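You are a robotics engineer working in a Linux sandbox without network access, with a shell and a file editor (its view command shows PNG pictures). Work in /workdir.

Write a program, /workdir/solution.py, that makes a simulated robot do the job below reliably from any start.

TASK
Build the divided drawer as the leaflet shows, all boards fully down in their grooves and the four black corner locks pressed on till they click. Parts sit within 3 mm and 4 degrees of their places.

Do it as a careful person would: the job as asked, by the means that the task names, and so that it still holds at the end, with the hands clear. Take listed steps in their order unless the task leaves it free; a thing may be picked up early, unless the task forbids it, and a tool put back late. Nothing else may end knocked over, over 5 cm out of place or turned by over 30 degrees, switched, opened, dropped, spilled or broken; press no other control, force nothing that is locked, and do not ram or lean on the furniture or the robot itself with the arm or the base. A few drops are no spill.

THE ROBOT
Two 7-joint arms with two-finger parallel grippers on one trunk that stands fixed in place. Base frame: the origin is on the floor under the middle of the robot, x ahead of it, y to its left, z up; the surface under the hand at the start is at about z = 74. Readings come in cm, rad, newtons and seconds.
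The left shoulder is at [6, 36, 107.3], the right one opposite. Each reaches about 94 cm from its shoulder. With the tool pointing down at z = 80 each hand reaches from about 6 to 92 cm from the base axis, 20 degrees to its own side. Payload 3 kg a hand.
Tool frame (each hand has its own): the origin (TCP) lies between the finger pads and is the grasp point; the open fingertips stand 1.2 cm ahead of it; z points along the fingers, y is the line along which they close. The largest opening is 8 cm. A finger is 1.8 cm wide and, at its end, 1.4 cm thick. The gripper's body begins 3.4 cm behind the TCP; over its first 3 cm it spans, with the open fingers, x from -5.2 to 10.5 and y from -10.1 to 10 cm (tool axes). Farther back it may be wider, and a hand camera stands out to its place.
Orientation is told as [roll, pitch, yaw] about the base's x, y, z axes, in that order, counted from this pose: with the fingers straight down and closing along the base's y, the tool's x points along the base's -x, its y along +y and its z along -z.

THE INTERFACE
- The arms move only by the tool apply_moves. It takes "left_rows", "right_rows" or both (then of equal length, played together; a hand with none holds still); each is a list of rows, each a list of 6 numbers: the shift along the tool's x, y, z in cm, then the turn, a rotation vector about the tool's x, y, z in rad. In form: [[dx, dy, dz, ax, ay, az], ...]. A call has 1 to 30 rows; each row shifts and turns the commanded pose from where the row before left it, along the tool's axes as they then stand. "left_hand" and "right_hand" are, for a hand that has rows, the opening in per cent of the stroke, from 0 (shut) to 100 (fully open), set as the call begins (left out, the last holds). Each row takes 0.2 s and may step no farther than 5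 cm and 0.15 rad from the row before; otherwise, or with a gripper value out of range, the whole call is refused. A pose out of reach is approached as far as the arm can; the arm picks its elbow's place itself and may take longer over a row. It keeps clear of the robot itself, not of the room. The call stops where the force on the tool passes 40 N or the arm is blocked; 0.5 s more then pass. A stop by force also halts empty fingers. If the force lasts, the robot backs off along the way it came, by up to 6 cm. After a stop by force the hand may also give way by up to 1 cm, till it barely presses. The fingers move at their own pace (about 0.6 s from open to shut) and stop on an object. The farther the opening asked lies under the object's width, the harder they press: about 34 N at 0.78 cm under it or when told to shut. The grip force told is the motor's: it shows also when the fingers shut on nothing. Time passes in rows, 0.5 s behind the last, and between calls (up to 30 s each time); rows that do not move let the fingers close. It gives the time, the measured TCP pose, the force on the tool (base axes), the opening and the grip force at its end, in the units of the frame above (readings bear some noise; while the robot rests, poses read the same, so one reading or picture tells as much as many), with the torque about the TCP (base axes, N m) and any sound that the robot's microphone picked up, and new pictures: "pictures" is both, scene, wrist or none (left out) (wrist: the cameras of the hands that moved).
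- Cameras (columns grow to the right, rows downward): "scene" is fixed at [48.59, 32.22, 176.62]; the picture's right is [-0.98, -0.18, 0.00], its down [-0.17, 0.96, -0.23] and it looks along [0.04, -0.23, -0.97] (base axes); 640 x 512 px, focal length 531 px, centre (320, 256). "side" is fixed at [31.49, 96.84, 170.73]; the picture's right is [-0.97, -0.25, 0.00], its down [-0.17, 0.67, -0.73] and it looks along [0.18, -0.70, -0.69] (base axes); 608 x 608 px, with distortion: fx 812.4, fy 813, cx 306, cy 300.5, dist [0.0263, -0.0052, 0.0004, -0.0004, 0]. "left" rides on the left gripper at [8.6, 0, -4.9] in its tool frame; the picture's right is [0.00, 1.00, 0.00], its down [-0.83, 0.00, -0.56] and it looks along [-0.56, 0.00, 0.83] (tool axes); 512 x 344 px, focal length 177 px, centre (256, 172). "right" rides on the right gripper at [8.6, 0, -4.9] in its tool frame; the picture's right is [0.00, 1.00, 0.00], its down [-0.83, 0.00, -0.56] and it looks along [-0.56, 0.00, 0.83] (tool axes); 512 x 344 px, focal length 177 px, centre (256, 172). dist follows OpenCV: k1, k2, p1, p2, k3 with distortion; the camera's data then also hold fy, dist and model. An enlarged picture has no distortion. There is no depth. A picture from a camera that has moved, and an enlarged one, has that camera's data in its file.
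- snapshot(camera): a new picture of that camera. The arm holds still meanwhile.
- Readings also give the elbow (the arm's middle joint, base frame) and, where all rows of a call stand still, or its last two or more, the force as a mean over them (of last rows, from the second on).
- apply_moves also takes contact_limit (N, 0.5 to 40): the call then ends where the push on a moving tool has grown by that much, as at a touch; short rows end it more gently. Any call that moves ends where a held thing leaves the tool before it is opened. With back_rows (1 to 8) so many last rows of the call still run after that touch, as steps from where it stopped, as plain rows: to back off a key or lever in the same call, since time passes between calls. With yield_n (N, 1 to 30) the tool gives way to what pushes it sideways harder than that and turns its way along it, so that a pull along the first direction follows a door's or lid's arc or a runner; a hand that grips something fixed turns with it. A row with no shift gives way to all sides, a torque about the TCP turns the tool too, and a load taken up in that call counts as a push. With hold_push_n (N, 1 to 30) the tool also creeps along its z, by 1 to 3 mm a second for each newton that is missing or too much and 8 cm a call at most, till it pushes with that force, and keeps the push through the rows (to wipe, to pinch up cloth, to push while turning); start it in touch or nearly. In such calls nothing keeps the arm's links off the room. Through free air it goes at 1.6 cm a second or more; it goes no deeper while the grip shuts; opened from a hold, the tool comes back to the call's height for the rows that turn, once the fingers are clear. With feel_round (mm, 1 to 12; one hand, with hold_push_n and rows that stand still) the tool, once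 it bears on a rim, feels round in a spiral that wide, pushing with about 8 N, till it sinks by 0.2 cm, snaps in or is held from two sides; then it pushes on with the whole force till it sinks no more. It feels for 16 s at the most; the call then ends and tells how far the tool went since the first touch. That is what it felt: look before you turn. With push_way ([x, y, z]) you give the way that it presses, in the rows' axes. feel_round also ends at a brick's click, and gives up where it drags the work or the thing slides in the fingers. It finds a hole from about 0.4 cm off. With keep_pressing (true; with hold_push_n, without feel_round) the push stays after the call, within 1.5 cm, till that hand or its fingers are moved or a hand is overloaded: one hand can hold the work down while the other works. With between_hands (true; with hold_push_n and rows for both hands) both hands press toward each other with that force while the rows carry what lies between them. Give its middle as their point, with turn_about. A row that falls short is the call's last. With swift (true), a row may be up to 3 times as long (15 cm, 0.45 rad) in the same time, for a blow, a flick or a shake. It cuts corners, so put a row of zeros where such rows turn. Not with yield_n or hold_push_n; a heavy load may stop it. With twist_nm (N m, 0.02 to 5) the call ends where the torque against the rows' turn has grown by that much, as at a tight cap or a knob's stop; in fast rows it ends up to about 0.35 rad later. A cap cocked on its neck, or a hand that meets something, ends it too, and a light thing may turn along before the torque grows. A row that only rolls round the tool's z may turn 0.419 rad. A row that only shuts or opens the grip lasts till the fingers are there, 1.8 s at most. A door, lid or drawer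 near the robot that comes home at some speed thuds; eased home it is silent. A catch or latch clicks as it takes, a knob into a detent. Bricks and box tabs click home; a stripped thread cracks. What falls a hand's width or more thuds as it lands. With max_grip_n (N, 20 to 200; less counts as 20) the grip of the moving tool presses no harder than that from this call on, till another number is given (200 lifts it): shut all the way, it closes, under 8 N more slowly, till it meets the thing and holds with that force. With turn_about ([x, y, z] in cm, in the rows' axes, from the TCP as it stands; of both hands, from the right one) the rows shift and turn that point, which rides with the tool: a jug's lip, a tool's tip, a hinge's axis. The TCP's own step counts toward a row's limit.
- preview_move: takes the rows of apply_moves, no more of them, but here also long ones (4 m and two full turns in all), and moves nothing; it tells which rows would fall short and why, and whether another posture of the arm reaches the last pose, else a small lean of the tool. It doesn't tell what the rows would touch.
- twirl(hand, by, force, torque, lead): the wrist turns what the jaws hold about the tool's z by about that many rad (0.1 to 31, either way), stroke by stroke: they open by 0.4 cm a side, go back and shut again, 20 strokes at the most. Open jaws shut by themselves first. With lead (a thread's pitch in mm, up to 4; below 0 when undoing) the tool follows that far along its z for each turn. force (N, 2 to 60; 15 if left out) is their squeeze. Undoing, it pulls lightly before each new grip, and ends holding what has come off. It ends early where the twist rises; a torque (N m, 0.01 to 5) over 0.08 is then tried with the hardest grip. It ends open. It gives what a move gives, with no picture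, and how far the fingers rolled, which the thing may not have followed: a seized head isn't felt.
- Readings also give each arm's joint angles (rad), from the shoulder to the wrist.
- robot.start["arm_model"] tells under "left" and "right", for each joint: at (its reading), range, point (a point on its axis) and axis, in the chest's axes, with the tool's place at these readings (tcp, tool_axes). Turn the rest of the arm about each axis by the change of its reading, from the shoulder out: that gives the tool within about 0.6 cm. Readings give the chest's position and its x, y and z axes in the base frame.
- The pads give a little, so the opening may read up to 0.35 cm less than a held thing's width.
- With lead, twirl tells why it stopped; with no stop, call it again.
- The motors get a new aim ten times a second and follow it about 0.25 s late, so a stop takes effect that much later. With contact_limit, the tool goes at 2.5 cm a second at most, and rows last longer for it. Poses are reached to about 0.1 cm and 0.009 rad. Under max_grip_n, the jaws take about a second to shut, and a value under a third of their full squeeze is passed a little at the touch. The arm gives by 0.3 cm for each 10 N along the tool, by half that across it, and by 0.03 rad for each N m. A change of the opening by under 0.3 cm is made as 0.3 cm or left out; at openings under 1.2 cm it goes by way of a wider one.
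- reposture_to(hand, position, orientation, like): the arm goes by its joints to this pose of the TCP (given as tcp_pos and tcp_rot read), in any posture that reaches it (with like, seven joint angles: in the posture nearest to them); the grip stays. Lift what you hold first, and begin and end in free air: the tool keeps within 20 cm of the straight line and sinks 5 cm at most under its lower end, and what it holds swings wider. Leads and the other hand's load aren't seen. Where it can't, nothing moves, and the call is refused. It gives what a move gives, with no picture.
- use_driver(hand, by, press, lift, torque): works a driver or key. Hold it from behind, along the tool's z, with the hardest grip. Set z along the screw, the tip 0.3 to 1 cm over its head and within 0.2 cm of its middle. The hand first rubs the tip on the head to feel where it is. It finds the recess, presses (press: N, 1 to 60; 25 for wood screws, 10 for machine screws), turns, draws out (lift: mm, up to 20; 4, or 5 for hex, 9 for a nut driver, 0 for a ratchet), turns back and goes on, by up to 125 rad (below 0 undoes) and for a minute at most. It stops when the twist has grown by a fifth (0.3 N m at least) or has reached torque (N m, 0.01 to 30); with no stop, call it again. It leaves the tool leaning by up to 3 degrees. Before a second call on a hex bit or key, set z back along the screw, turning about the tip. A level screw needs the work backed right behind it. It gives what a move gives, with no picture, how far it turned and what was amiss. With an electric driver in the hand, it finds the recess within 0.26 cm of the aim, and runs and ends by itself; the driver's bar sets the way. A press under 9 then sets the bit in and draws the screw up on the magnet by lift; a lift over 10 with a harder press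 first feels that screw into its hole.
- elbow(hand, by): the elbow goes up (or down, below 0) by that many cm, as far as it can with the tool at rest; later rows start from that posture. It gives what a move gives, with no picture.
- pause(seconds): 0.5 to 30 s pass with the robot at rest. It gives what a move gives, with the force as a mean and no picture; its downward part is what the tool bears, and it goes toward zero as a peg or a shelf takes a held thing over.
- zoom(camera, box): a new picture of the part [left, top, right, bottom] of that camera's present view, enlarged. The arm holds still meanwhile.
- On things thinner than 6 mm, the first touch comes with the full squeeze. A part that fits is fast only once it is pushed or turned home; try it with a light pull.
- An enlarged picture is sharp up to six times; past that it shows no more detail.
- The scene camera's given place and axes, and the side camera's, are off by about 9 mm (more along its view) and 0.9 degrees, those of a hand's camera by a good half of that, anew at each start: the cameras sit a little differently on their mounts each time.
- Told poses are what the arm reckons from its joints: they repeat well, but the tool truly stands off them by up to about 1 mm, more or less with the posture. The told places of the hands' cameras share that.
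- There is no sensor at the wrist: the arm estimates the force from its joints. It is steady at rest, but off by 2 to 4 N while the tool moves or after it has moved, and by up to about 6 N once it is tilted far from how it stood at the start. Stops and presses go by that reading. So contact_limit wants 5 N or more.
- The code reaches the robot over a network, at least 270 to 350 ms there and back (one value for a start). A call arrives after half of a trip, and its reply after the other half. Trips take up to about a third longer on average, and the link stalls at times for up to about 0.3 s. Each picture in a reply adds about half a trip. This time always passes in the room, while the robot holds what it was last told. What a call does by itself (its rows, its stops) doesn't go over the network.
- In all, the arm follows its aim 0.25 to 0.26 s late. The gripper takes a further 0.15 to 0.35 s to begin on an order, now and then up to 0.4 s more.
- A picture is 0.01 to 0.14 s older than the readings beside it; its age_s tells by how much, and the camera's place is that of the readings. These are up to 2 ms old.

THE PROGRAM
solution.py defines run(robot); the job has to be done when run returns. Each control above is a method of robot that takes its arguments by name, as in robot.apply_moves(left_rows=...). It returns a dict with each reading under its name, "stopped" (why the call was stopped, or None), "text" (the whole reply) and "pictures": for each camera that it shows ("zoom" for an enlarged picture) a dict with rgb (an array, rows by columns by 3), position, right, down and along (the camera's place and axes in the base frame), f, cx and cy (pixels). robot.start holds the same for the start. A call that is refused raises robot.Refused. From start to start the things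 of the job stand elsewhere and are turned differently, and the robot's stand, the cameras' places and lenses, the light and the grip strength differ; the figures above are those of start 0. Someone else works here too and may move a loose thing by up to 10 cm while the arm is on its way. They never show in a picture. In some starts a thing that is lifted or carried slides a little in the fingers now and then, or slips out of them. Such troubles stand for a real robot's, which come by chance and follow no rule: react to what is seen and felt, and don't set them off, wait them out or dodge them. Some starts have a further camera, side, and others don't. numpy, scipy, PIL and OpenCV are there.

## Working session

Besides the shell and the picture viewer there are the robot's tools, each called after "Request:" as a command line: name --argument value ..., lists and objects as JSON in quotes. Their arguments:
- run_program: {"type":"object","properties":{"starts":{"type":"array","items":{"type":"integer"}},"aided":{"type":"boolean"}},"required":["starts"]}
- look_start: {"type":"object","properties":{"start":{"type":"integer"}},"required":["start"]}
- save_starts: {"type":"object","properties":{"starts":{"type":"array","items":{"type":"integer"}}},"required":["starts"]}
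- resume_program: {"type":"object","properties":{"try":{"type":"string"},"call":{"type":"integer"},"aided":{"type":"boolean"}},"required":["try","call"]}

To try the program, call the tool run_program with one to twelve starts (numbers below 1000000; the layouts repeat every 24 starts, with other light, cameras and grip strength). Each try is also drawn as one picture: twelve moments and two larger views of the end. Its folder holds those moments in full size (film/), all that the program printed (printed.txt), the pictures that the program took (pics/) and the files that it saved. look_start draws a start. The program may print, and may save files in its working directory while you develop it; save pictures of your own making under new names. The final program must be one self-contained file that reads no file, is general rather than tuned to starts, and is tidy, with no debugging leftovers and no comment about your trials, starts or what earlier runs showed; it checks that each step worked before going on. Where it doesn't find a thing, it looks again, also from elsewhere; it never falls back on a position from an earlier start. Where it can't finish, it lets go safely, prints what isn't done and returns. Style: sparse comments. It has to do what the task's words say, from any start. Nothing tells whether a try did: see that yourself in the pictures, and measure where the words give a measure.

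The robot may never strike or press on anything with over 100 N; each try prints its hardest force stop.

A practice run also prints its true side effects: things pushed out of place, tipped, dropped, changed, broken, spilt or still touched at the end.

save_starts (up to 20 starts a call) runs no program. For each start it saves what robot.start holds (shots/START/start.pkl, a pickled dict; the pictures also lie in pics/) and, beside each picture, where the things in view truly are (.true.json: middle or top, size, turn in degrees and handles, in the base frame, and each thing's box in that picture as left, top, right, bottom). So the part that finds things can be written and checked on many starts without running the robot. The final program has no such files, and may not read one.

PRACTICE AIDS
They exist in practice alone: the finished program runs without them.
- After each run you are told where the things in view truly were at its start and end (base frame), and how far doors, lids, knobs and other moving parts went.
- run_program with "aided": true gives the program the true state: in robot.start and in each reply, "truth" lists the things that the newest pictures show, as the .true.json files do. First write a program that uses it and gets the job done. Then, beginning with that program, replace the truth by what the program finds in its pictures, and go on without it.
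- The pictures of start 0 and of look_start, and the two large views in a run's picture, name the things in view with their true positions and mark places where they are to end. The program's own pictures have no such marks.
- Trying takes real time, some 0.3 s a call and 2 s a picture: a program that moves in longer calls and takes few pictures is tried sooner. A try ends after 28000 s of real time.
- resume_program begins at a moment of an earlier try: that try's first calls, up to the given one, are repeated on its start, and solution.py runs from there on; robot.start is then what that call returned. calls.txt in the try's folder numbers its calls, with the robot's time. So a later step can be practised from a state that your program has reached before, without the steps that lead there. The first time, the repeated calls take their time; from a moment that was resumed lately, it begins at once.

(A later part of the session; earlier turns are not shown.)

Request:
run_program --starts '[200,201,202,203,204,205,206,207,208,209,210,211]'

```text
start 200: the program ran to its end; ended at 681 s after 280 calls; force stops 0; side effects: none; picture: runs/035_start200/film.png
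truly, at the start (base frame, cm): drawer front middle [35.7, 29.9, 77.6], turned -136.0 degrees; drawer back middle [39.6, 25.9, 77.2], turned -136.0 degrees; long divider middle [42.2, 23.2, 76.8], turned 44.0 degrees; long divider middle [44.6, 20.8, 76.8], turned 44.0 degrees; long divider middle [70.8, -9.1, 76.8], turned 45.0 degrees; short divider middle [73.3, -11.6, 76.8], turned 45.0 degrees; short divider middle [75.8, -14.0, 76.8], turned 45.0 degrees; short divider middle [78.3, -16.5, 76.8], turned 45.0 degrees; corner lock middle [65.4, -25.8, 74.6], turned 127.0 degrees; corner lock middle [88.8, -4.8, 74.6], turned 93.0 degrees; corner lock middle [56.4, -14.9, 74.6], turned 82.0 degrees; corner lock middle [91.2, -12.0, 74.6], turned 12.0 degrees; narrow board holder middle [74.6, -12.8, 74.9], turned -45.0 degrees; drawer leaflet middle [88.5, 24.8, 87.3], turned -40.0 degrees; drawer base middle [59.9, 8.4, 77.4], turned -45.0 degrees; wide board holder middle [40.5, 25.0, 74.9], turned -46.0 degrees
truly, at the end (base frame, cm): drawer front middle [50.0, -1.4, 77.1], turned -45.0 degrees; drawer back middle [67.6, 16.2, 77.5], turned -45.0 degrees; long divider middle [59.3, 7.8, 77.1], turned 135.0 degrees; long divider middle [55.3, 3.9, 77.1], turned -45.0 degrees; long divider middle [63.2, 11.8, 77.1], turned 135.0 degrees; short divider middle [54.5, 12.5, 77.1], turned 45.0 degrees; short divider middle [64.0, 3.2, 77.1], turned 45.0 degrees; short divider middle [59.2, 7.9, 77.1], turned 45.0 degrees; corner lock middle [77.5, 6.3, 80.9], turned -67.0 degrees; corner lock middle [41.9, 10.0, 80.9], turned 26.0 degrees; corner lock middle [57.7, 26.1, 80.9], turned -153.0 degrees; corner lock middle [61.4, -9.6, 80.9], turned 121.0 degrees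; jack crank middle [20.4, 69.9, 72.5], turned to -0.0 degrees (shut 0.0, open 5400.0); jack table middle [30.4, 79.9, 75.0], slid to -0.0 (shut 0.0, open 30.0)
truly, parts that move: jack crank turns from 0 (shut) to 5400 (open) degrees: -0 at the start, -0 to -0 on the way, -0 at the end; jack table slides from 0 (shut) to 300 (open) mm: -0 at the start, -0 to -0 on the way, -0 at the end

start 201: the program ran to its end; ended at 727 s after 310 calls; force stops 0; side effects: none; picture: runs/035_start201/film.png
truly, at the start (base frame, cm): drawer front middle [50.0, 0.0, 77.6], turned -180.0 degrees; drawer back middle [50.0, -5.6, 77.2], turned -180.0 degrees; long divider middle [50.0, -9.3, 76.8], turned 0.0 degrees; long divider middle [50.0, -12.7, 76.8], turned 0.0 degrees; long divider middle [47.2, -50.4, 76.8], turned -5.0 degrees; short divider middle [46.8, -53.9, 76.8], turned -5.0 degrees; short divider middle [46.5, -57.4, 76.8], turned -5.0 degrees; short divider middle [46.2, -60.9, 76.8], turned -5.0 degrees; corner lock middle [30.5, -57.9, 74.6], turned -129.0 degrees; corner lock middle [40.3, -66.8, 74.6], turned -87.0 degrees; corner lock middle [65.7, -47.3, 74.6], turned 14.0 degrees; corner lock middle [54.0, -67.0, 74.6], turned 105.0 degrees; narrow board holder middle [46.7, -55.6, 74.9], turned -95.0 degrees; wide board holder middle [50.0, -6.8, 74.9], turned -90.0 degrees; drawer base middle [48.2, -31.4, 77.4], turned -90.0 degrees; blue valve middle [58.0, -73.5, 76.7], turned -90.0 degrees
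truly, at the end (base frame, cm): drawer front middle [34.3, -31.3, 77.1], turned -90.0 degrees; drawer back middle [59.2, -31.2, 77.5], turned -90.0 degrees; long divider middle [53.1, -31.3, 77.1], turned 90.0 degrees; long divider middle [47.5, -31.3, 77.1], turned 90.0 degrees; long divider middle [41.9, -31.3, 77.1], turned 90.0 degrees; short divider middle [47.5, -24.7, 77.1], turned 0.0 degrees; short divider middle [47.4, -37.9, 77.1], turned 0.0 degrees; short divider middle [47.4, -31.2, 77.1], turned 0.0 degrees; corner lock middle [59.2, -17.3, 80.9], turned -42.0 degrees; corner lock middle [36.6, -45.1, 80.9], turned 169.0 degrees; corner lock middle [36.6, -17.5, 80.9], turned 96.0 degrees; corner lock middle [59.2, -45.3, 80.9], turned 44.0 degrees
truly, parts that move: jack crank turns from 0 (shut) to 5400 (open) degrees: -0 at the start, -0 to -0 on the way, -0 at the end

start 202: the program ran to its end; ended at 1126 s after 553 calls; force stops 0; side effects: none; picture: runs/035_start202/film.png
truly, at the start (base frame, cm): drawer front middle [53.9, 30.2, 77.6], turned -178.0 degrees; drawer back middle [54.1, 24.6, 77.2], turned -178.0 degrees; long divider middle [54.3, 20.9, 76.8], turned 2.0 degrees; long divider middle [54.4, 17.5, 76.8], turned 2.0 degrees; long divider middle [54.0, -24.1, 76.8], turned -2.0 degrees; short divider middle [53.9, -27.6, 76.8], turned -2.0 degrees; short divider middle [53.8, -31.1, 76.8], turned -2.0 degrees; short divider middle [53.6, -34.6, 76.8], turned -2.0 degrees; corner lock middle [41.0, -20.1, 74.6], turned -139.0 degrees; corner lock middle [37.7, -31.9, 74.6], turned -121.0 degrees; corner lock middle [73.6, -35.6, 74.6], turned 41.0 degrees; corner lock middle [67.0, -19.2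, 74.6], turned -87.0 degrees; narrow board holder middle [53.8, -29.4, 74.9], turned -92.0 degrees; wide board holder middle [54.2, 23.4, 74.9], turned -88.0 degrees; drawer base middle [58.2, -1.4, 77.4], turned -90.0 degrees; blue valve middle [68.0, -43.5, 76.7], turned -90.0 degrees
truly, at the end (base frame, cm): drawer front middle [43.6, -0.9, 77.1], turned -90.0 degrees; drawer back middle [68.5, -0.7, 77.5], turned -90.0 degrees; long divider middle [56.7, -0.8, 77.1], turned 90.0 degrees; long divider middle [51.1, -0.9, 77.1], turned -90.0 degrees; long divider middle [62.3, -0.8, 77.1], turned -90.0 degrees; short divider middle [56.7, -7.4, 77.1], turned 1.0 degrees; short divider middle [56.7, -0.8, 77.1], turned 1.0 degrees; short divider middle [56.6, 5.8, 77.1], turned 1.0 degrees; corner lock middle [68.3, 13.3, 80.9], turned -1.0 degrees; corner lock middle [46.0, -14.7, 80.9], turned 43.0 degrees; corner lock middle [68.6, -14.7, 80.9], turned -3.0 degrees; corner lock middle [45.7, 12.9, 80.9], turned 86.0 degrees
truly, parts that move: jack crank turns from 0 (shut) to 5400 (open) degrees: -0 at the start, -0 to -0 on the way, -0 at the end

start 203: the program ran to its end; ended at 1001 s after 397 calls; force stops 0; side effects: none; picture: runs/035_start203/film.png
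truly, at the start (base frame, cm): drawer front middle [36.6, 36.4, 77.6], turned -134.0 degrees; drawer back middle [40.7, 32.5, 77.2], turned -134.0 degrees; long divider middle [43.4, 30.0, 76.8], turned 46.0 degrees; long divider middle [45.8, 27.6, 76.8], turned 46.0 degrees; long divider middle [71.4, -0.4, 76.8], turned 49.0 degrees; short divider middle [74.0, -2.7, 76.8], turned 49.0 degrees; short divider middle [76.7, -5.0, 76.8], turned 49.0 degrees; short divider middle [79.3, -7.3, 76.8], turned 49.0 degrees; corner lock middle [64.0, -15.5, 74.6], turned -151.0 degrees; corner lock middle [87.0, 18.9, 74.6], turned -2.0 degrees; corner lock middle [84.8, -9.8, 74.6], turned -45.0 degrees; corner lock middle [71.4, -24.3, 74.6], turned 140.0 degrees; drawer leaflet middle [75.4, 44.0, 87.3], turned -58.0 degrees; wide board holder middle [41.6, 31.7, 74.9], turned -44.0 degrees; narrow board holder middle [75.4, -3.9, 74.9], turned -41.0 degrees; drawer base middle [59.9, 15.5, 77.4], turned -45.0 degrees
truly, at the end (base frame, cm): drawer front middle [49.6, 5.5, 77.1], turned -46.0 degrees; drawer back middle [67.5, 22.8, 77.5], turned -46.0 degrees; long divider middle [59.0, 14.6, 77.1], turned 134.0 degrees; long divider middle [55.0, 10.7, 77.1], turned 134.0 degrees; long divider middle [63.0, 18.5, 77.1], turned 134.0 degrees; short divider middle [63.6, 9.9, 77.1], turned 44.0 degrees; short divider middle [59.0, 14.6, 77.1], turned 44.0 degrees; short divider middle [54.4, 19.3, 77.1], turned 44.0 degrees; corner lock middle [77.2, 12.8, 80.9], turned -140.0 degrees; corner lock middle [60.8, -2.8, 80.9], turned -9.0 degrees; corner lock middle [41.6, 17.0, 80.9], turned -87.0 degrees; corner lock middle [57.7, 32.9, 80.9], turned -48.0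 degrees; jack crank middle [20.4, 77.0, 72.5], turned to -0.0 degrees (shut 0.0, open 5400.0); jack table middle [30.4, 87.0, 75.0], slid to -0.0 (shut 0.0, open 30.0)
truly, parts that move: jack crank turns from 0 (shut) to 5400 (open) degrees: -0 at the start, -0 to -0 on the way, -0 at the end; jack table slides from 0 (shut) to 300 (open) mm: -0 at the start, -0 to -0 on the way, -0 at the end

start 204: the program ran to its end; ended at 854 s after 339 calls; force stops 0; side effects: none; picture: runs/035_start204/film.png
truly, at the start (base frame, cm): drawer front middle [73.2, 35.9, 77.6], turned 178.0 degrees; drawer back middle [73.0, 30.2, 77.2], turned 178.0 degrees; long divider middle [72.9, 26.5, 76.8], turned -2.0 degrees; long divider middle [72.8, 23.1, 76.8], turned -2.0 degrees; long divider middle [69.3, -18.5, 76.8], turned 6.0 degrees; short divider middle [69.7, -22.0, 76.8], turned 6.0 degrees; short divider middle [70.1, -25.5, 76.8], turned 6.0 degrees; short divider middle [70.5, -29.0, 76.8], turned 6.0 degrees; corner lock middle [56.7, -4.2, 74.6], turned -129.0 degrees; corner lock middle [54.2, -24.6, 74.6], turned -76.0 degrees; corner lock middle [55.1, -10.5, 74.6], turned -130.0 degrees; corner lock middle [87.6, -28.9, 74.6], turned 125.0 degrees; narrow board holder middle [69.9, -23.8, 74.9], turned -84.0 degrees; wide board holder middle [73.0, 29.0, 74.9], turned -92.0 degrees; drawer base middle [73.3, 3.6, 77.4], turned -90.0 degrees; blue valve middle [83.0, -38.5, 76.7], turned -90.0 degrees
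truly, at the end (base frame, cm): drawer front middle [59.2, 3.9, 77.1], turned -90.0 degrees; drawer back middle [84.0, 3.8, 77.5], turned -91.0 degrees; long divider middle [72.2, 3.9, 77.1], turned -90.0 degrees; long divider middle [66.6, 3.9, 77.1], turned -90.0 degrees; long divider middle [77.8, 3.8, 77.1], turned -90.0 degrees; short divider middle [72.1, -2.7, 77.1], turned 0.0 degrees; short divider middle [72.2, 3.9, 77.1], turned 0.0 degrees; short divider middle [72.2, 10.5, 77.1], turned 0.0 degrees; corner lock middle [84.1, 17.7, 80.9], turned -146.0 degrees; corner lock middle [83.9, -10.3, 80.9], turned 122.0 degrees; corner lock middle [61.3, -9.9, 80.9], turned -165.0 degrees; corner lock middle [61.5, 17.7, 80.9], turned 112.0 degrees

start 205: the program ran to its end; ended at 675 s after 302 calls; force stops 0; side effects: none; picture: runs/035_start205/film.png
truly, at the start (base frame, cm): drawer front middle [57.5, 35.2, 77.6], turned -180.0 degrees; drawer back middle [57.5, 29.5, 77.2], turned -180.0 degrees; long divider middle [57.5, 25.8, 76.8], turned 0.0 degrees; long divider middle [57.5, 22.4, 76.8], turned 0.0 degrees; long divider middle [53.3, -16.1, 76.8], turned 0.0 degrees; short divider middle [53.3, -19.6, 76.8], turned 0.0 degrees; short divider middle [53.2, -23.1, 76.8], turned 0.0 degrees; short divider middle [53.2, -26.6, 76.8], turned 0.0 degrees; corner lock middle [37.6, -33.0, 74.6], turned -18.0 degrees; corner lock middle [34.2, -26.1, 74.6], turned 70.0 degrees; corner lock middle [73.3, -26.9, 74.6], turned -110.0 degrees; corner lock middle [66.8, -30.4, 74.6], turned 158.0 degrees; narrow board holder middle [53.3, -21.4, 74.9], turned -90.0 degrees; wide board holder middle [57.5, 28.3, 74.9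], turned -90.0 degrees; blue valve middle [63.0, -38.5, 76.7], turned -90.0 degrees; red valve middle [71.0, -38.5, 76.7], turned -90.0 degrees
truly, at the end (base frame, cm): drawer front middle [39.5, 3.8, 77.1], turned -90.0 degrees; drawer back middle [64.4, 3.9, 77.5], turned -90.0 degrees; long divider middle [58.1, 3.8, 77.1], turned 90.0 degrees; long divider middle [52.5, 3.8, 77.1], turned -90.0 degrees; long divider middle [46.9, 3.8, 77.1], turned -90.0 degrees; short divider middle [52.6, 10.4, 77.1], turned 0.0 degrees; short divider middle [52.5, -2.7, 77.1], turned 0.0 degrees; short divider middle [52.5, 3.8, 77.1], turned 0.0 degrees; corner lock middle [64.4, 17.8, 80.9], turned -84.0 degrees; corner lock middle [64.4, -10.2, 80.9], turned -23.0 degrees; corner lock middle [41.8, 17.6, 80.9], turned -74.0 degrees; corner lock middle [41.8, -10.0, 80.9], turned -131.0 degrees
truly, parts that move: jack crank turns from 0 (shut) to 5400 (open) degrees: -0 at the start, -0 to -0 on the way, -0 at the end

start 206: the program ran to its end; ended at 731 s after 307 calls; force stops 0; side effects: none; picture: runs/035_start206/film.png
truly, at the start (base frame, cm): drawer front middle [53.2, 30.2, 77.6], turned 180.0 degrees; drawer back middle [53.2, 24.6, 77.2], turned 180.0 degrees; long divider middle [53.2, 20.9, 76.8], turned 0.0 degrees; long divider middle [53.2, 17.5, 76.8], turned 0.0 degrees; long divider middle [47.9, -24.1, 76.8], turned 5.0 degrees; short divider middle [48.3, -27.6, 76.8], turned 5.0 degrees; short divider middle [48.6, -31.1, 76.8], turned 5.0 degrees; short divider middle [48.9, -34.6, 76.8], turned 5.0 degrees; corner lock middle [28.1, -19.1, 74.6], turned 121.0 degrees; corner lock middle [31.0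, -10.7, 74.6], turned -54.0 degrees; corner lock middle [31.5, -33.5, 74.6], turned 68.0 degrees; corner lock middle [29.9, -24.0, 74.6], turned 121.0 degrees; drawer leaflet middle [76.5, -8.6, 87.3], turned -89.0 degrees; narrow board holder middle [48.4, -29.4, 74.9], turned -85.0 degrees; drawer base middle [48.2, -1.4, 77.4], turned -90.0 degrees; wide board holder middle [53.2, 23.4, 74.9], turned -90.0 degrees
truly, at the end (base frame, cm): drawer front middle [34.4, -1.4, 77.1], turned -90.0 degrees; drawer back middle [59.4, -1.5, 77.5], turned -90.0 degrees; long divider middle [47.6, -1.5, 77.1], turned -90.0 degrees; long divider middle [42.0, -1.5, 77.1], turned -90.0 degrees; long divider middle [53.2, -1.5, 77.1], turned 90.0 degrees; short divider middle [47.5, -8.1, 77.1], turned 0.0 degrees; short divider middle [47.6, -1.5, 77.1], turned 0.0 degrees; short divider middle [47.6, 5.2, 77.1], turned 0.0 degrees; corner lock middle [36.7, -15.2, 80.9], turned 127.0 degrees; corner lock middle [59.4, 12.5, 80.9], turned -138.0 degrees; corner lock middle [59.3, -15.5, 80.9], turned 56.0 degrees; corner lock middle [36.8, 12.4, 80.9], turned -41.0 degrees
truly, parts that move: jack crank turns from 0 (shut) to 5400 (open) degrees: -0 at the start, -0 to -0 on the way, -0 at the end

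start 207: the program ran to its end; ended at 681 s after 280 calls; force stops 0; side effects: none; picture: runs/035_start207/film.png
truly, at the start (base frame, cm): drawer front middle [58.6, 35.7, 77.6], turned -179.0 degrees; drawer back middle [58.7, 30.0, 77.2], turned -179.0 degrees; long divider middle [58.7, 26.3, 76.8], turned 1.0 degrees; long divider middle [58.8, 22.9, 76.8], turned 1.0 degrees; long divider middle [62.2, -16.1, 76.8], turned 2.0 degrees; short divider middle [62.4, -19.6, 76.8], turned 2.0 degrees; short divider middle [62.5, -23.1, 76.8], turned 2.0 degrees; short divider middle [62.6, -26.6, 76.8], turned 2.0 degrees; corner lock middle [45.5, -8.1, 74.6], turned -57.0 degrees; corner lock middle [43.8, -21.1, 74.6], turned 128.0 degrees; corner lock middle [48.3, -31.8, 74.6], turned 170.0 degrees; corner lock middle [78.1, -27.0, 74.6], turned -74.0 degrees; narrow board holder middle [62.4, -21.3, 74.9], turned -88.0 degrees; wide board holder middle [58.7, 28.8, 74.9], turned -89.0 degrees; drawer base middle [63.3, 3.6, 77.4], turned -90.0 degrees; blue valve middle [73.0, -38.5, 76.7], turned -90.0 degrees
truly, at the end (base frame, cm): drawer front middle [49.5, 3.6, 77.1], turned -90.0 degrees; drawer back middle [74.5, 3.6, 77.5], turned -90.0 degrees; long divider middle [62.7, 3.6, 77.1], turned 90.0 degrees; long divider middle [57.1, 3.6, 77.1], turned -90.0 degrees; long divider middle [68.3, 3.6, 77.1], turned -90.0 degrees; short divider middle [62.8, 10.2, 77.1], turned 0.0 degrees; short divider middle [62.7, -3.1, 77.1], turned 0.0 degrees; short divider middle [62.8, 3.6, 77.1], turned 0.0 degrees; corner lock middle [51.9, -10.2, 80.9], turned -87.0 degrees; corner lock middle [74.5, 17.5, 80.9], turned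 110.0 degrees; corner lock middle [51.9, 17.4, 80.9], turned -133.0 degrees; corner lock middle [74.5, -10.5, 80.9], turned 142.0 degrees

start 208: the program ran to its end; ended at 680 s after 272 calls; force stops 0; side effects: none; picture: runs/035_start208/film.png
truly, at the start (base frame, cm): drawer front middle [46.5, 31.0, 77.6], turned 180.0 degrees; drawer back middle [46.5, 25.4, 77.2], turned 180.0 degrees; long divider middle [46.5, 21.7, 76.8], turned 0.0 degrees; long divider middle [46.5, 18.3, 76.8], turned 0.0 degrees; long divider middle [42.2, -24.8, 76.8], turned 1.0 degrees; short divider middle [42.3, -28.3, 76.8], turned 1.0 degrees; short divider middle [42.3, -31.8, 76.8], turned 1.0 degrees; short divider middle [42.4, -35.3, 76.8], turned 1.0 degrees; corner lock middle [30.4, -7.2, 74.6], turned -98.0 degrees; corner lock middle [31.1, -18.3, 74.6], turned 106.0 degrees; corner lock middle [63.7, -33.2, 74.6], turned -68.0 degrees; corner lock middle [55.3, -20.2, 74.6], turned 97.0 degrees; narrow board holder middle [42.3, -30.1, 74.9], turned -89.0 degrees; wide board holder middle [46.5, 24.2, 74.9], turned -90.0 degrees; drawer leaflet middle [80.3, 3.3, 87.3], turned -85.0 degrees; drawer base middle [48.2, -1.4, 77.4], turned -90.0 degrees
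truly, at the end (base frame, cm): drawer front middle [34.5, -1.3, 77.1], turned -90.0 degrees; drawer back middle [59.5, -1.2, 77.5], turned -90.0 degrees; long divider middle [53.3, -1.2, 77.1], turned 90.0 degrees; long divider middle [47.7, -1.3, 77.1], turned -90.0 degrees; long divider middle [42.1, -1.3, 77.1], turned 90.0 degrees; short divider middle [47.8, -7.9, 77.1], turned 0.0 degrees; short divider middle [47.7, -1.2, 77.1], turned 0.0 degrees; short divider middle [47.7, 5.3, 77.1], turned 0.0 degrees; corner lock middle [36.9, -15.1, 80.9], turned -110.0 degrees; corner lock middle [36.8, 12.5, 80.9], turned 5.0 degrees; corner lock middle [59.4, 12.7, 80.9], turned -26.0 degrees; corner lock middle [59.5, -15.3, 80.9], turned 164.0 degrees

start 209: the program ran to its end; ended at 753 s after 302 calls; force stops 0; side effects: none; picture: runs/035_start209/film.png
truly, at the start (base frame, cm): drawer front middle [44.8, 31.0, 77.6], turned -137.0 degrees; drawer back middle [48.7, 26.9, 77.2], turned -137.0 degrees; long divider middle [51.2, 24.2, 76.8], turned 43.0 degrees; long divider middle [53.5, 21.7, 76.8], turned 43.0 degrees; long divider middle [75.1, -9.8, 76.8], turned 46.0 degrees; short divider middle [77.6, -12.2, 76.8], turned 46.0 degrees; short divider middle [80.2, -14.6, 76.8], turned 46.0 degrees; short divider middle [82.7, -17.0, 76.8], turned 46.0 degrees; corner lock middle [55.5, -14.7, 74.6], turned -52.0 degrees; corner lock middle [52.7, -9.9, 74.6], turned -150.0 degrees; corner lock middle [90.3, -17.5, 74.6], turned -26.0 degrees; corner lock middle [70.5, -28.8, 74.6], turned 123.0 degrees; wide board holder middle [49.5, 26.0, 74.9], turned -47.0 degrees; narrow board holder middle [78.9, -13.4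, 74.9], turned -44.0 degrees; drawer base middle [63.4, 4.9, 77.4], turned -45.0 degrees; drawer leaflet middle [90.1, 21.9, 87.3], turned -46.0 degrees
truly, at the end (base frame, cm): drawer front middle [53.7, -4.8, 77.1], turned -45.0 degrees; drawer back middle [71.4, 12.8, 77.5], turned -45.0 degrees; long divider middle [63.0, 4.5, 77.1], turned -45.0 degrees; long divider middle [59.1, 0.5, 77.1], turned -45.0 degrees; long divider middle [67.0, 8.4, 77.1], turned -45.0 degrees; short divider middle [67.7, -0.2, 77.1], turned 45.0 degrees; short divider middle [63.0, 4.5, 77.1], turned 45.0 degrees; short divider middle [58.4, 9.2, 77.1], turned 45.0 degrees; corner lock middle [65.1, -13.0, 80.9], turned 86.0 degrees; corner lock middle [61.5, 22.7, 80.9], turned 5.0 degrees; corner lock middle [45.6, 6.6, 80.9], turned -85.0 degrees; corner lock middle [81.2, 2.9, 80.9], turned -93.0 degrees; jack crank middle [23.9, 66.4, 72.5], turned to -0.0 degrees (shut 0.0, open 5400.0); jack table middle [33.9, 76.4, 75.0], slid to -0.0 (shut 0.0, open 30.0)
truly, parts that move: jack crank turns from 0 (shut) to 5400 (open) degrees: -0 at the start, -0 to -0 on the way, -0 at the end; jack table slides from 0 (shut) to 300 (open) mm: -0 at the start, -0 to -0 on the way, -0 at the end

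start 210: the program ran to its end; ended at 674 s after 295 calls; force stops 0; side effects: none; picture: runs/035_start210/film.png
truly, at the start (base frame, cm): drawer front middle [53.6, -5.1, 77.6], turned 179.0 degrees; drawer back middle [53.5, -10.8, 77.2], turned 179.0 degrees; long divider middle [53.4, -14.5, 76.8], turned -1.0 degrees; long divider middle [53.4, -17.9, 76.8], turned -1.0 degrees; long divider middle [51.8, -56.3, 76.8], turned 3.0 degrees; short divider middle [52.0, -59.7, 76.8], turned 3.0 degrees; short divider middle [52.2, -63.2, 76.8], turned 3.0 degrees; short divider middle [52.3, -66.7, 76.8], turned 3.0 degrees; corner lock middle [36.4, -66.8, 74.6], turned -32.0 degrees; corner lock middle [33.0, -55.3, 74.6], turned 55.0 degrees; corner lock middle [34.6, -32.1, 74.6], turned -80.0 degrees; corner lock middle [71.2, -44.3, 74.6], turned 125.0 degrees; wide board holder middle [53.5, -12.0, 74.9], turned -91.0 degrees; narrow board holder middle [52.1, -61.5, 74.9], turned -87.0 degrees; drawer base middle [53.2, -36.4, 77.4], turned -90.0 degrees; blue valve middle [63.0, -78.5, 76.7], turned -90.0 degrees
truly, at the end (base frame, cm): drawer front middle [39.5, -36.3, 77.1], turned -90.0 degrees; drawer back middle [64.4, -36.3, 77.5], turned -90.0 degrees; long divider middle [58.2, -36.3, 77.1], turned 90.0 degrees; long divider middle [52.6, -36.3, 77.1], turned 90.0 degrees; long divider middle [47.0, -36.3, 77.1], turned 90.0 degrees; short divider middle [52.6, -42.9, 77.1], turned 0.0 degrees; short divider middle [52.6, -36.3, 77.1], turned 0.0 degrees; short divider middle [52.5, -29.7, 77.1], turned 0.0 degrees; corner lock middle [41.7, -50.1, 80.9], turned -123.0 degrees; corner lock middle [64.3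, -50.3, 80.9], turned 61.0 degrees; corner lock middle [64.4, -22.3, 80.9], turned -97.0 degrees; corner lock middle [41.8, -22.5, 80.9], turned -157.0 degrees

start 211: the program ran to its end; ended at 583 s after 248 calls; force stops 0; side effects: none; picture: runs/035_start211/film.png
truly, at the start (base frame, cm): drawer front middle [47.9, 29.7, 77.6], turned -179.0 degrees; drawer back middle [47.9, 24.1, 77.2], turned -179.0 degrees; long divider middle [48.0, 20.4, 76.8], turned 1.0 degrees; long divider middle [48.0, 17.0, 76.8], turned 1.0 degrees; long divider middle [46.0, -20.9, 76.8], turned 3.0 degrees; short divider middle [46.2, -24.4, 76.8], turned 3.0 degrees; short divider middle [46.4, -27.9, 76.8], turned 3.0 degrees; short divider middle [46.6, -31.4, 76.8], turned 3.0 degrees; corner lock middle [29.8, -32.6, 74.6], turned -29.0 degrees; corner lock middle [42.7, -36.7, 74.6], turned -111.0 degrees; corner lock middle [62.7, -30.9, 74.6], turned 67.0 degrees; corner lock middle [67.4, -37.3, 74.6], turned -109.0 degrees; blue valve middle [58.0, -43.5, 76.7], turned -90.0 degrees; wide board holder middle [48.0, 22.9, 74.9], turned -89.0 degrees; red valve middle [66.0, -43.5, 76.7], turned -90.0 degrees; narrow board holder middle [46.3, -26.2, 74.9], turned -87.0 degrees
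truly, at the end (base frame, cm): drawer front middle [34.5, -1.4, 77.1], turned -90.0 degrees; drawer back middle [59.4, -1.3, 77.5], turned -90.0 degrees; long divider middle [47.6, -1.4, 77.1], turned 90.0 degrees; long divider middle [42.0, -1.4, 77.1], turned 90.0 degrees; long divider middle [53.2, -1.4, 77.1], turned -90.0 degrees; short divider middle [47.6, 5.2, 77.1], turned 0.0 degrees; short divider middle [47.6, -8.0, 77.1], turned 0.0 degrees; short divider middle [47.6, -1.3, 77.1], turned 0.0 degrees; corner lock middle [36.8, 12.4, 80.9], turned 68.0 degrees; corner lock middle [59.4, -15.4, 80.9], turned 167.0 degrees; corner lock middle [59.4, 12.6, 80.9], turned 104.0 degrees; corner lock middle [36.8, -15.2, 80.9], turned 35.0 degrees
```

```bash
cd /workdir && md5sum solution.py && ls runs/035_start202 && head -c 1500 runs/035_start202/calls.txt; echo; for d in runs/035_*; do echo "$d printed=[$(cat $d/printed.txt | head -2)] snap=$(grep -ciE 'snap[^s]|click' $d/calls.txt) thud=$(grep -ci thud $d/calls.txt)"; done
```

```text
a7f75ae63336aafd1ac25351d3d4837c  solution.py
calls.txt
film
film.png
pics
printed.txt
solution.py
1 1.8 s apply_moves
2 3.6 s apply_moves
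3 8.9 s apply_moves
4 13.8 s apply_moves
5 14.2 s snapshot
6 24.3 s apply_moves
7 25.7 s reposture_to
8 30.9 s apply_moves
9 31.2 s snapshot
10 36.0 s apply_moves
11 36.3 s snapshot
12 43.5 s apply_moves
13 44.5 s apply_moves
14 44.9 s snapshot
15 48.6 s apply_moves
16 49.0 s snapshot
17 80.5 s apply_moves
18 83.6 s apply_moves
19 85.0 s reposture_to
20 90.1 s apply_moves
21 90.5 s snapshot
22 95.2 s apply_moves
23 95.6 s snapshot
24 102.7 s apply_moves
25 103.8 s apply_moves
26 104.1 s snapshot
27 106.6 s apply_moves
28 107.0 s snapshot
29 119.1 s apply_moves
30 120.2 s apply_moves
31 120.5 s snapshot
32 122.7 s apply_moves
33 125.2 s apply_moves
34 126.7 s apply_moves
35 128.7 s apply_moves
36 133.2 s apply_moves
37 133.6 s snapshot
38 134.1 s zoom
39 136.7 s apply_moves
40 138.2 s apply_moves
41 141.0 s apply_moves
42 141.4 s snapshot
43 141.9 s zoom
44 145.1 s apply_moves
45 145.5 s snapshot
46 146.0 s zoom
47 149.5 s apply_moves
48 151.3 s apply_moves
49 151.7 s snapshot
50 152.2 s zoom
51 155.7 s apply_moves
52 156.1 s snapshot
53 156.6 s zoom
54 159.3 s apply_moves
55 159.6 s snapshot
56 160.2 s zoom
57 165.5 s apply_moves
58 167.0 s apply_moves
59 168.5 s apply_moves
60 169.9 s apply_moves
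61 171.4 s apply_moves
62 172.8 s apply_moves
63 174.3 s apply_moves
64 176.6 s apply_moves
65 177.0 s snapshot
66 177.5 s zoom
67 180.4 s apply_moves
68 182.2 s apply_moves
69 182.6 s snapshot
70 183.1 s zoom
71 186.5 s apply_moves
72 186.8 s
runs/035_start200 printed=[] snap=0 thud=0
runs/035_start201 printed=[] snap=0 thud=0
runs/035_start202 printed=[] snap=0 thud=0
runs/035_start203 printed=[] snap=0 thud=0
runs/035_start204 printed=[] snap=0 thud=0
runs/035_start205 printed=[] snap=0 thud=0
runs/035_start206 printed=[] snap=0 thud=0
runs/035_start207 printed=[] snap=0 thud=0
runs/035_start208 printed=[] snap=0 thud=0
runs/035_start209 printed=[] snap=0 thud=0
runs/035_start210 printed=[] snap=0 thud=0
runs/035_start211 printed=[] snap=0 thud=0
```

View /workdir/runs/035_start202/film.png

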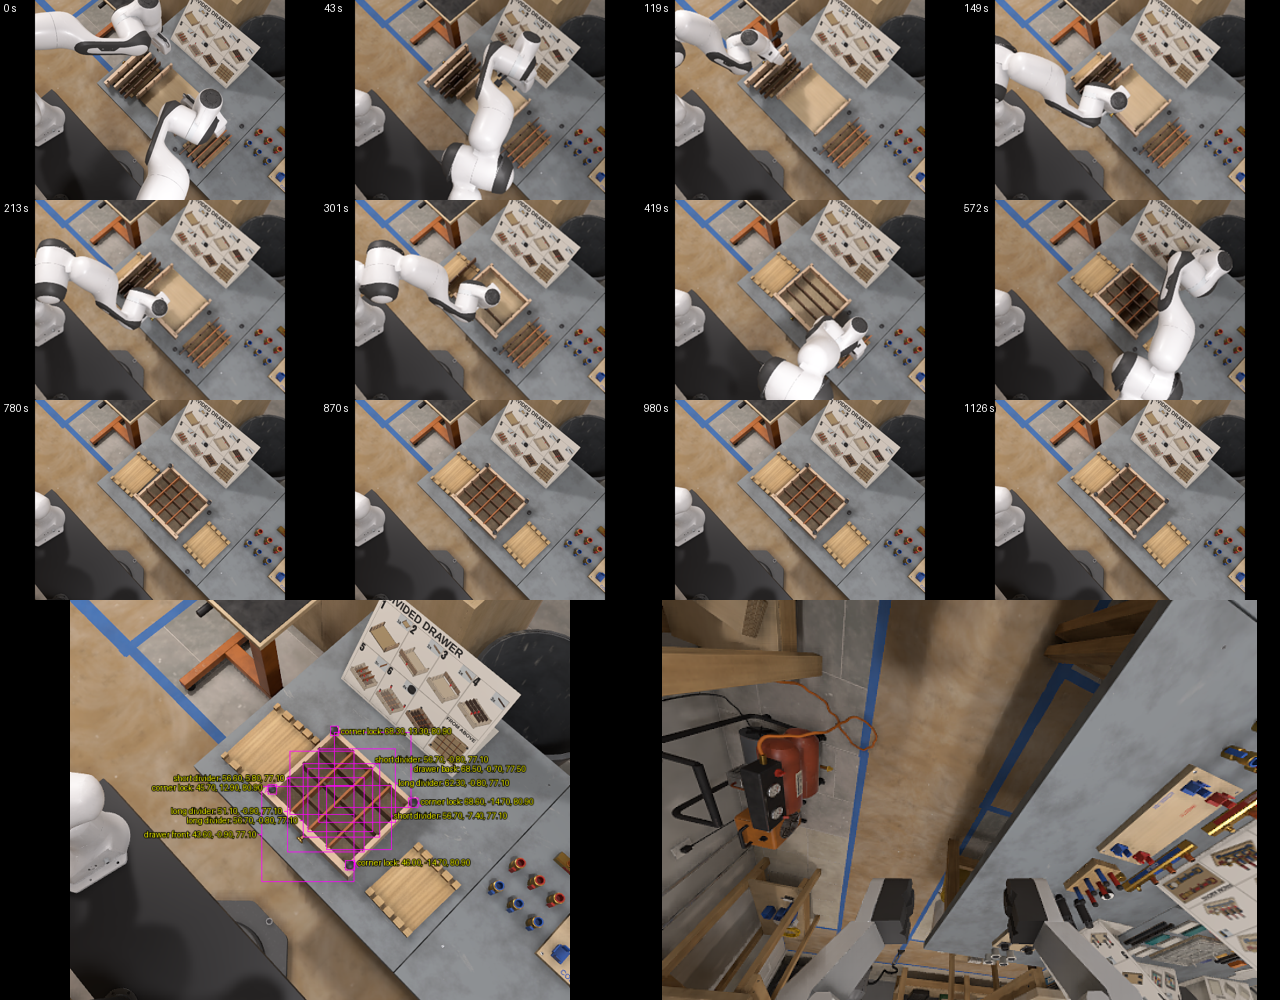

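```bash
cd /workdir && ls runs/035_start202/pics | grep -v json | wc -l; ls runs/035_start202/pics | grep -v json | tr '\n' ' ' | cut -c1-3500; echo; awk '$2>700' runs/035_start202/calls.txt | awk '{printf "%s:%s:%s ", $1,int($2),substr($4,1,4)}' | cut -c1-4500
```

```text
264
000_left.png 000_right.png 000_scene.png 000_side.png 006_scene.png 012_right.png 015_right.png 019_right.png 022_right.png 029_left.png 032_left.png 036_left.png 038_left.png 042_left.png 049_left.png 051_zoom.png 056_left.png 057_zoom.png 059_left.png 060_zoom.png 064_left.png 065_zoom.png 067_left.png 068_zoom.png 071_left.png 072_zoom.png 082_left.png 083_zoom.png 087_left.png 088_zoom.png 090_left.png 091_zoom.png 094_left.png 095_zoom.png 103_left.png 104_zoom.png 110_left.png 113_left.png 120_left.png 121_zoom.png 124_left.png 125_zoom.png 131_left.png 133_left.png 140_left.png 141_zoom.png 147_left.png 148_zoom.png 154_left.png 156_left.png 163_left.png 164_zoom.png 168_left.png 170_zoom.png 175_left.png 182_right.png 189_right.png 190_zoom.png 198_right.png 199_zoom.png 204_right.png 206_right.png 213_right.png 214_zoom.png 218_right.png 219_zoom.png 225_right.png 227_right.png 234_right.png 235_zoom.png 238_right.png 239_zoom.png 244_right.png 247_right.png 253_right.png 254_zoom.png 260_right.png 262_zoom.png 267_right.png 269_scene.png 270_zoom.png 271_zoom.png 272_zoom.png 273_zoom.png 274_zoom.png 275_zoom.png 276_zoom.png 277_zoom.png 278_zoom.png 279_zoom.png 280_zoom.png 281_zoom.png 285_right.png 286_zoom.png 287_zoom.png 288_zoom.png 289_zoom.png 291_right.png 292_zoom.png 293_zoom.png 294_zoom.png 297_right.png 298_zoom.png 300_right.png 301_zoom.png 310_right.png 311_zoom.png 317_right.png 318_zoom.png 335_left.png 336_zoom.png 342_left.png 343_zoom.png 349_left.png 350_zoom.png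 364_right.png 365_zoom.png 367_scene.png 368_zoom.png 369_zoom.png 370_zoom.png 374_right.png 375_zoom.png 377_scene.png 378_zoom.png 379_zoom.png 380_zoom.png 381_zoom.png 382_zoom.png 383_zoom.png 384_zoom.png 385_zoom.png 386_zoom.png 387_zoom.png 388_zoom.png 389_zoom.png 393_right.png 394_zoom.png 401_right.png 403_zoom.png 423_scene.png 424_zoom.png 425_zoom.png 426_zoom.png 430_left.png 431_zoom.png 433_scene.png 434_zoom.png 435_zoom.png 436_zoom.png 437_zoom.png 438_zoom.png 439_zoom.png 440_zoom.png 441_zoom.png 442_zoom.png 443_zoom.png 444_zoom.png 445_zoom.png 449_right.png 450_zoom.png 451_zoom.png 452_zoom.png 453_zoom.png 454_zoom.png 455_zoom.png 457_right.png 458_zoom.png 459_zoom.png 460_zoom.png 461_zoom.png 462_zoom.png 463_zoom.png 465_right.png 466_zoom.png 467_zoom.png 468_zoom.png 469_zoom.png 470_zoom.png 471_zoom.png 473_right.png 474_zoom.png 475_zoom.png 476_zoom.png 477_zoom.png 478_zoom.png 479_zoom.png 485_left.png 486_zoom.png 487_zoom.png 488_zoom.png 489_zoom.png 490_zoom.png 491_zoom.png 493_left.png 494_zoom.png 495_zoom.png 496_zoom.png 497_zoom.png 498_zoom.png 500_left.png 501_zoom.png 503_scene.png 504_zoom.png 505_zoom.png 506_zoom.png 507_zoom.png 508_zoom.png 509_zoom.png 510_zoom.png 511_zoom.png 512_zoom.png 513_zoom.png 514_zoom.png 515_zoom.png 519_right.png 520_zoom.png 521_zoom.png 522_zoom.png 523_zoom.png 524_zoom.png 525_zoom.png 527_right.png 528_zoom.png 529_zoom.png 530_zoom.png 531_zoom.png 532_zoom.png 533_zoom.png 535_right.png 536_zoom.png 537_zoom.png 538_zoom.png 539_zoom.png 540_zoom.png 541_zoom.png 543_right.png 544_zoom.png 545_zoom.png 546_zoom.png 547_zoom.png 548_zoom.png 549_zoom.png 555_left.png 556_zoom.png 557_zoom.png 558_zoom.png 559_zoom.png 560_zoom.png 561_zoom.png 563_left.png 564_zoom.png 565_zoom.png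 566_zoom.png 567_zoom.png 568_zoom.png 569_zoom.png 574_right.png 575_zoom.png 584_right.png 585_zoom.png 587_right.png 589_right.png 590_zoom.png 

307:701:appl 308:702:snap 309:702:zoom 310:705:appl 311:707:appl 312:708:appl 313:710:appl 314:712:appl 315:713:appl 316:715:appl 317:717:appl 318:733:appl 319:736:appl 320:737:repo 321:741:appl 322:741:snap 323:742:zoom 324:748:appl 325:749:snap 326:750:zoom 327:750:zoom 328:751:zoom 329:767:appl 330:768:repo 331:772:appl 332:773:snap 333:773:zoom 334:780:appl 335:780:snap 336:781:zoom 337:781:zoom 338:782:zoom 339:783:zoom 340:783:zoom 341:784:zoom 342:785:zoom 343:785:zoom 344:786:zoom 345:787:zoom 346:787:zoom 347:788:zoom 348:799:appl 349:800:repo 350:804:appl 351:804:snap 352:805:zoom 353:807:appl 354:808:appl 355:811:appl 356:812:appl 357:814:appl 358:821:appl 359:821:snap 360:822:zoom 361:824:appl 362:825:appl 363:827:appl 364:829:appl 365:831:appl 366:832:appl 367:834:appl 368:836:appl 369:838:appl 370:851:appl 371:852:appl 372:854:appl 373:855:appl 374:858:appl 375:859:appl 376:861:appl 377:863:appl 378:869:appl 379:870:snap 380:871:zoom 381:871:zoom 382:872:zoom 383:880:appl 384:882:repo 385:886:appl 386:887:snap 387:887:zoom 388:894:appl 389:894:snap 390:895:zoom 391:895:zoom 392:896:zoom 393:897:zoom 394:898:zoom 395:898:zoom 396:899:zoom 397:900:zoom 398:900:zoom 399:901:zoom 400:902:zoom 401:902:zoom 402:906:appl 403:907:repo 404:911:appl 405:911:snap 406:912:zoom 407:913:zoom 408:913:zoom 409:914:zoom 410:914:zoom 411:915:zoom 412:918:appl 413:919:snap 414:919:zoom 415:920:zoom 416:921:zoom 417:921:zoom 418:922:zoom 419:922:zoom 420:926:appl 421:926:snap 422:927:zoom 423:928:zoom 424:928:zoom 425:929:zoom 426:930:zoom 427:930:zoom 428:934:appl 429:934:snap 430:935:zoom 431:935:zoom 432:936:zoom 433:937:zoom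 434:937:zoom 435:938:zoom 436:944:appl 437:947:appl 438:948:repo 439:952:appl 440:952:snap 441:953:zoom 442:953:zoom 443:954:zoom 444:955:zoom 445:955:zoom 446:956:zoom 447:959:appl 448:959:snap 449:960:zoom 450:961:zoom 451:961:zoom 452:962:zoom 453:963:zoom 454:972:appl 455:972:snap 456:973:zoom 457:979:appl 458:980:snap 459:981:zoom 460:981:zoom 461:982:zoom 462:983:zoom 463:983:zoom 464:984:zoom 465:985:zoom 466:985:zoom 467:986:zoom 468:987:zoom 469:987:zoom 470:988:zoom 471:992:appl 472:993:repo 473:997:appl 474:997:snap 475:998:zoom 476:999:zoom 477:999:zoom 478:1000:zoom 479:1000:zoom 480:1001:zoom 481:1005:appl 482:1005:snap 483:1006:zoom 484:1006:zoom 485:1007:zoom 486:1008:zoom 487:1008:zoom 488:1009:zoom 489:1013:appl 490:1013:snap 491:1014:zoom 492:1014:zoom 493:1015:zoom 494:1016:zoom 495:1016:zoom 496:1017:zoom 497:1020:appl 498:1021:snap 499:1021:zoom 500:1022:zoom 501:1023:zoom 502:1023:zoom 503:1024:zoom 504:1024:zoom 505:1030:appl 506:1033:appl 507:1034:repo 508:1038:appl 509:1039:snap 510:1039:zoom 511:1040:zoom 512:1041:zoom 513:1041:zoom 514:1042:zoom 515:1043:zoom 516:1046:appl 517:1046:snap 518:1047:zoom 519:1047:zoom 520:1048:zoom 521:1049:zoom 522:1049:zoom 523:1050:zoom 524:1062:appl 525:1065:appl 526:1066:repo 527:1070:appl 528:1071:snap 529:1071:zoom 530:1074:appl 531:1076:appl 532:1078:appl 533:1079:appl 534:1081:appl 535:1088:appl 536:1089:appl 537:1090:snap 538:1090:zoom 539:1096:appl 540:1096:snap 541:1101:appl 542:1102:snap 543:1102:zoom 544:1105:appl 545:1107:appl 546:1108:appl 547:1110:appl 548:1112:appl 549:1113:appl 550:1115:appl 551:1117:appl 552:1119:appl 553:1126:appl 
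```

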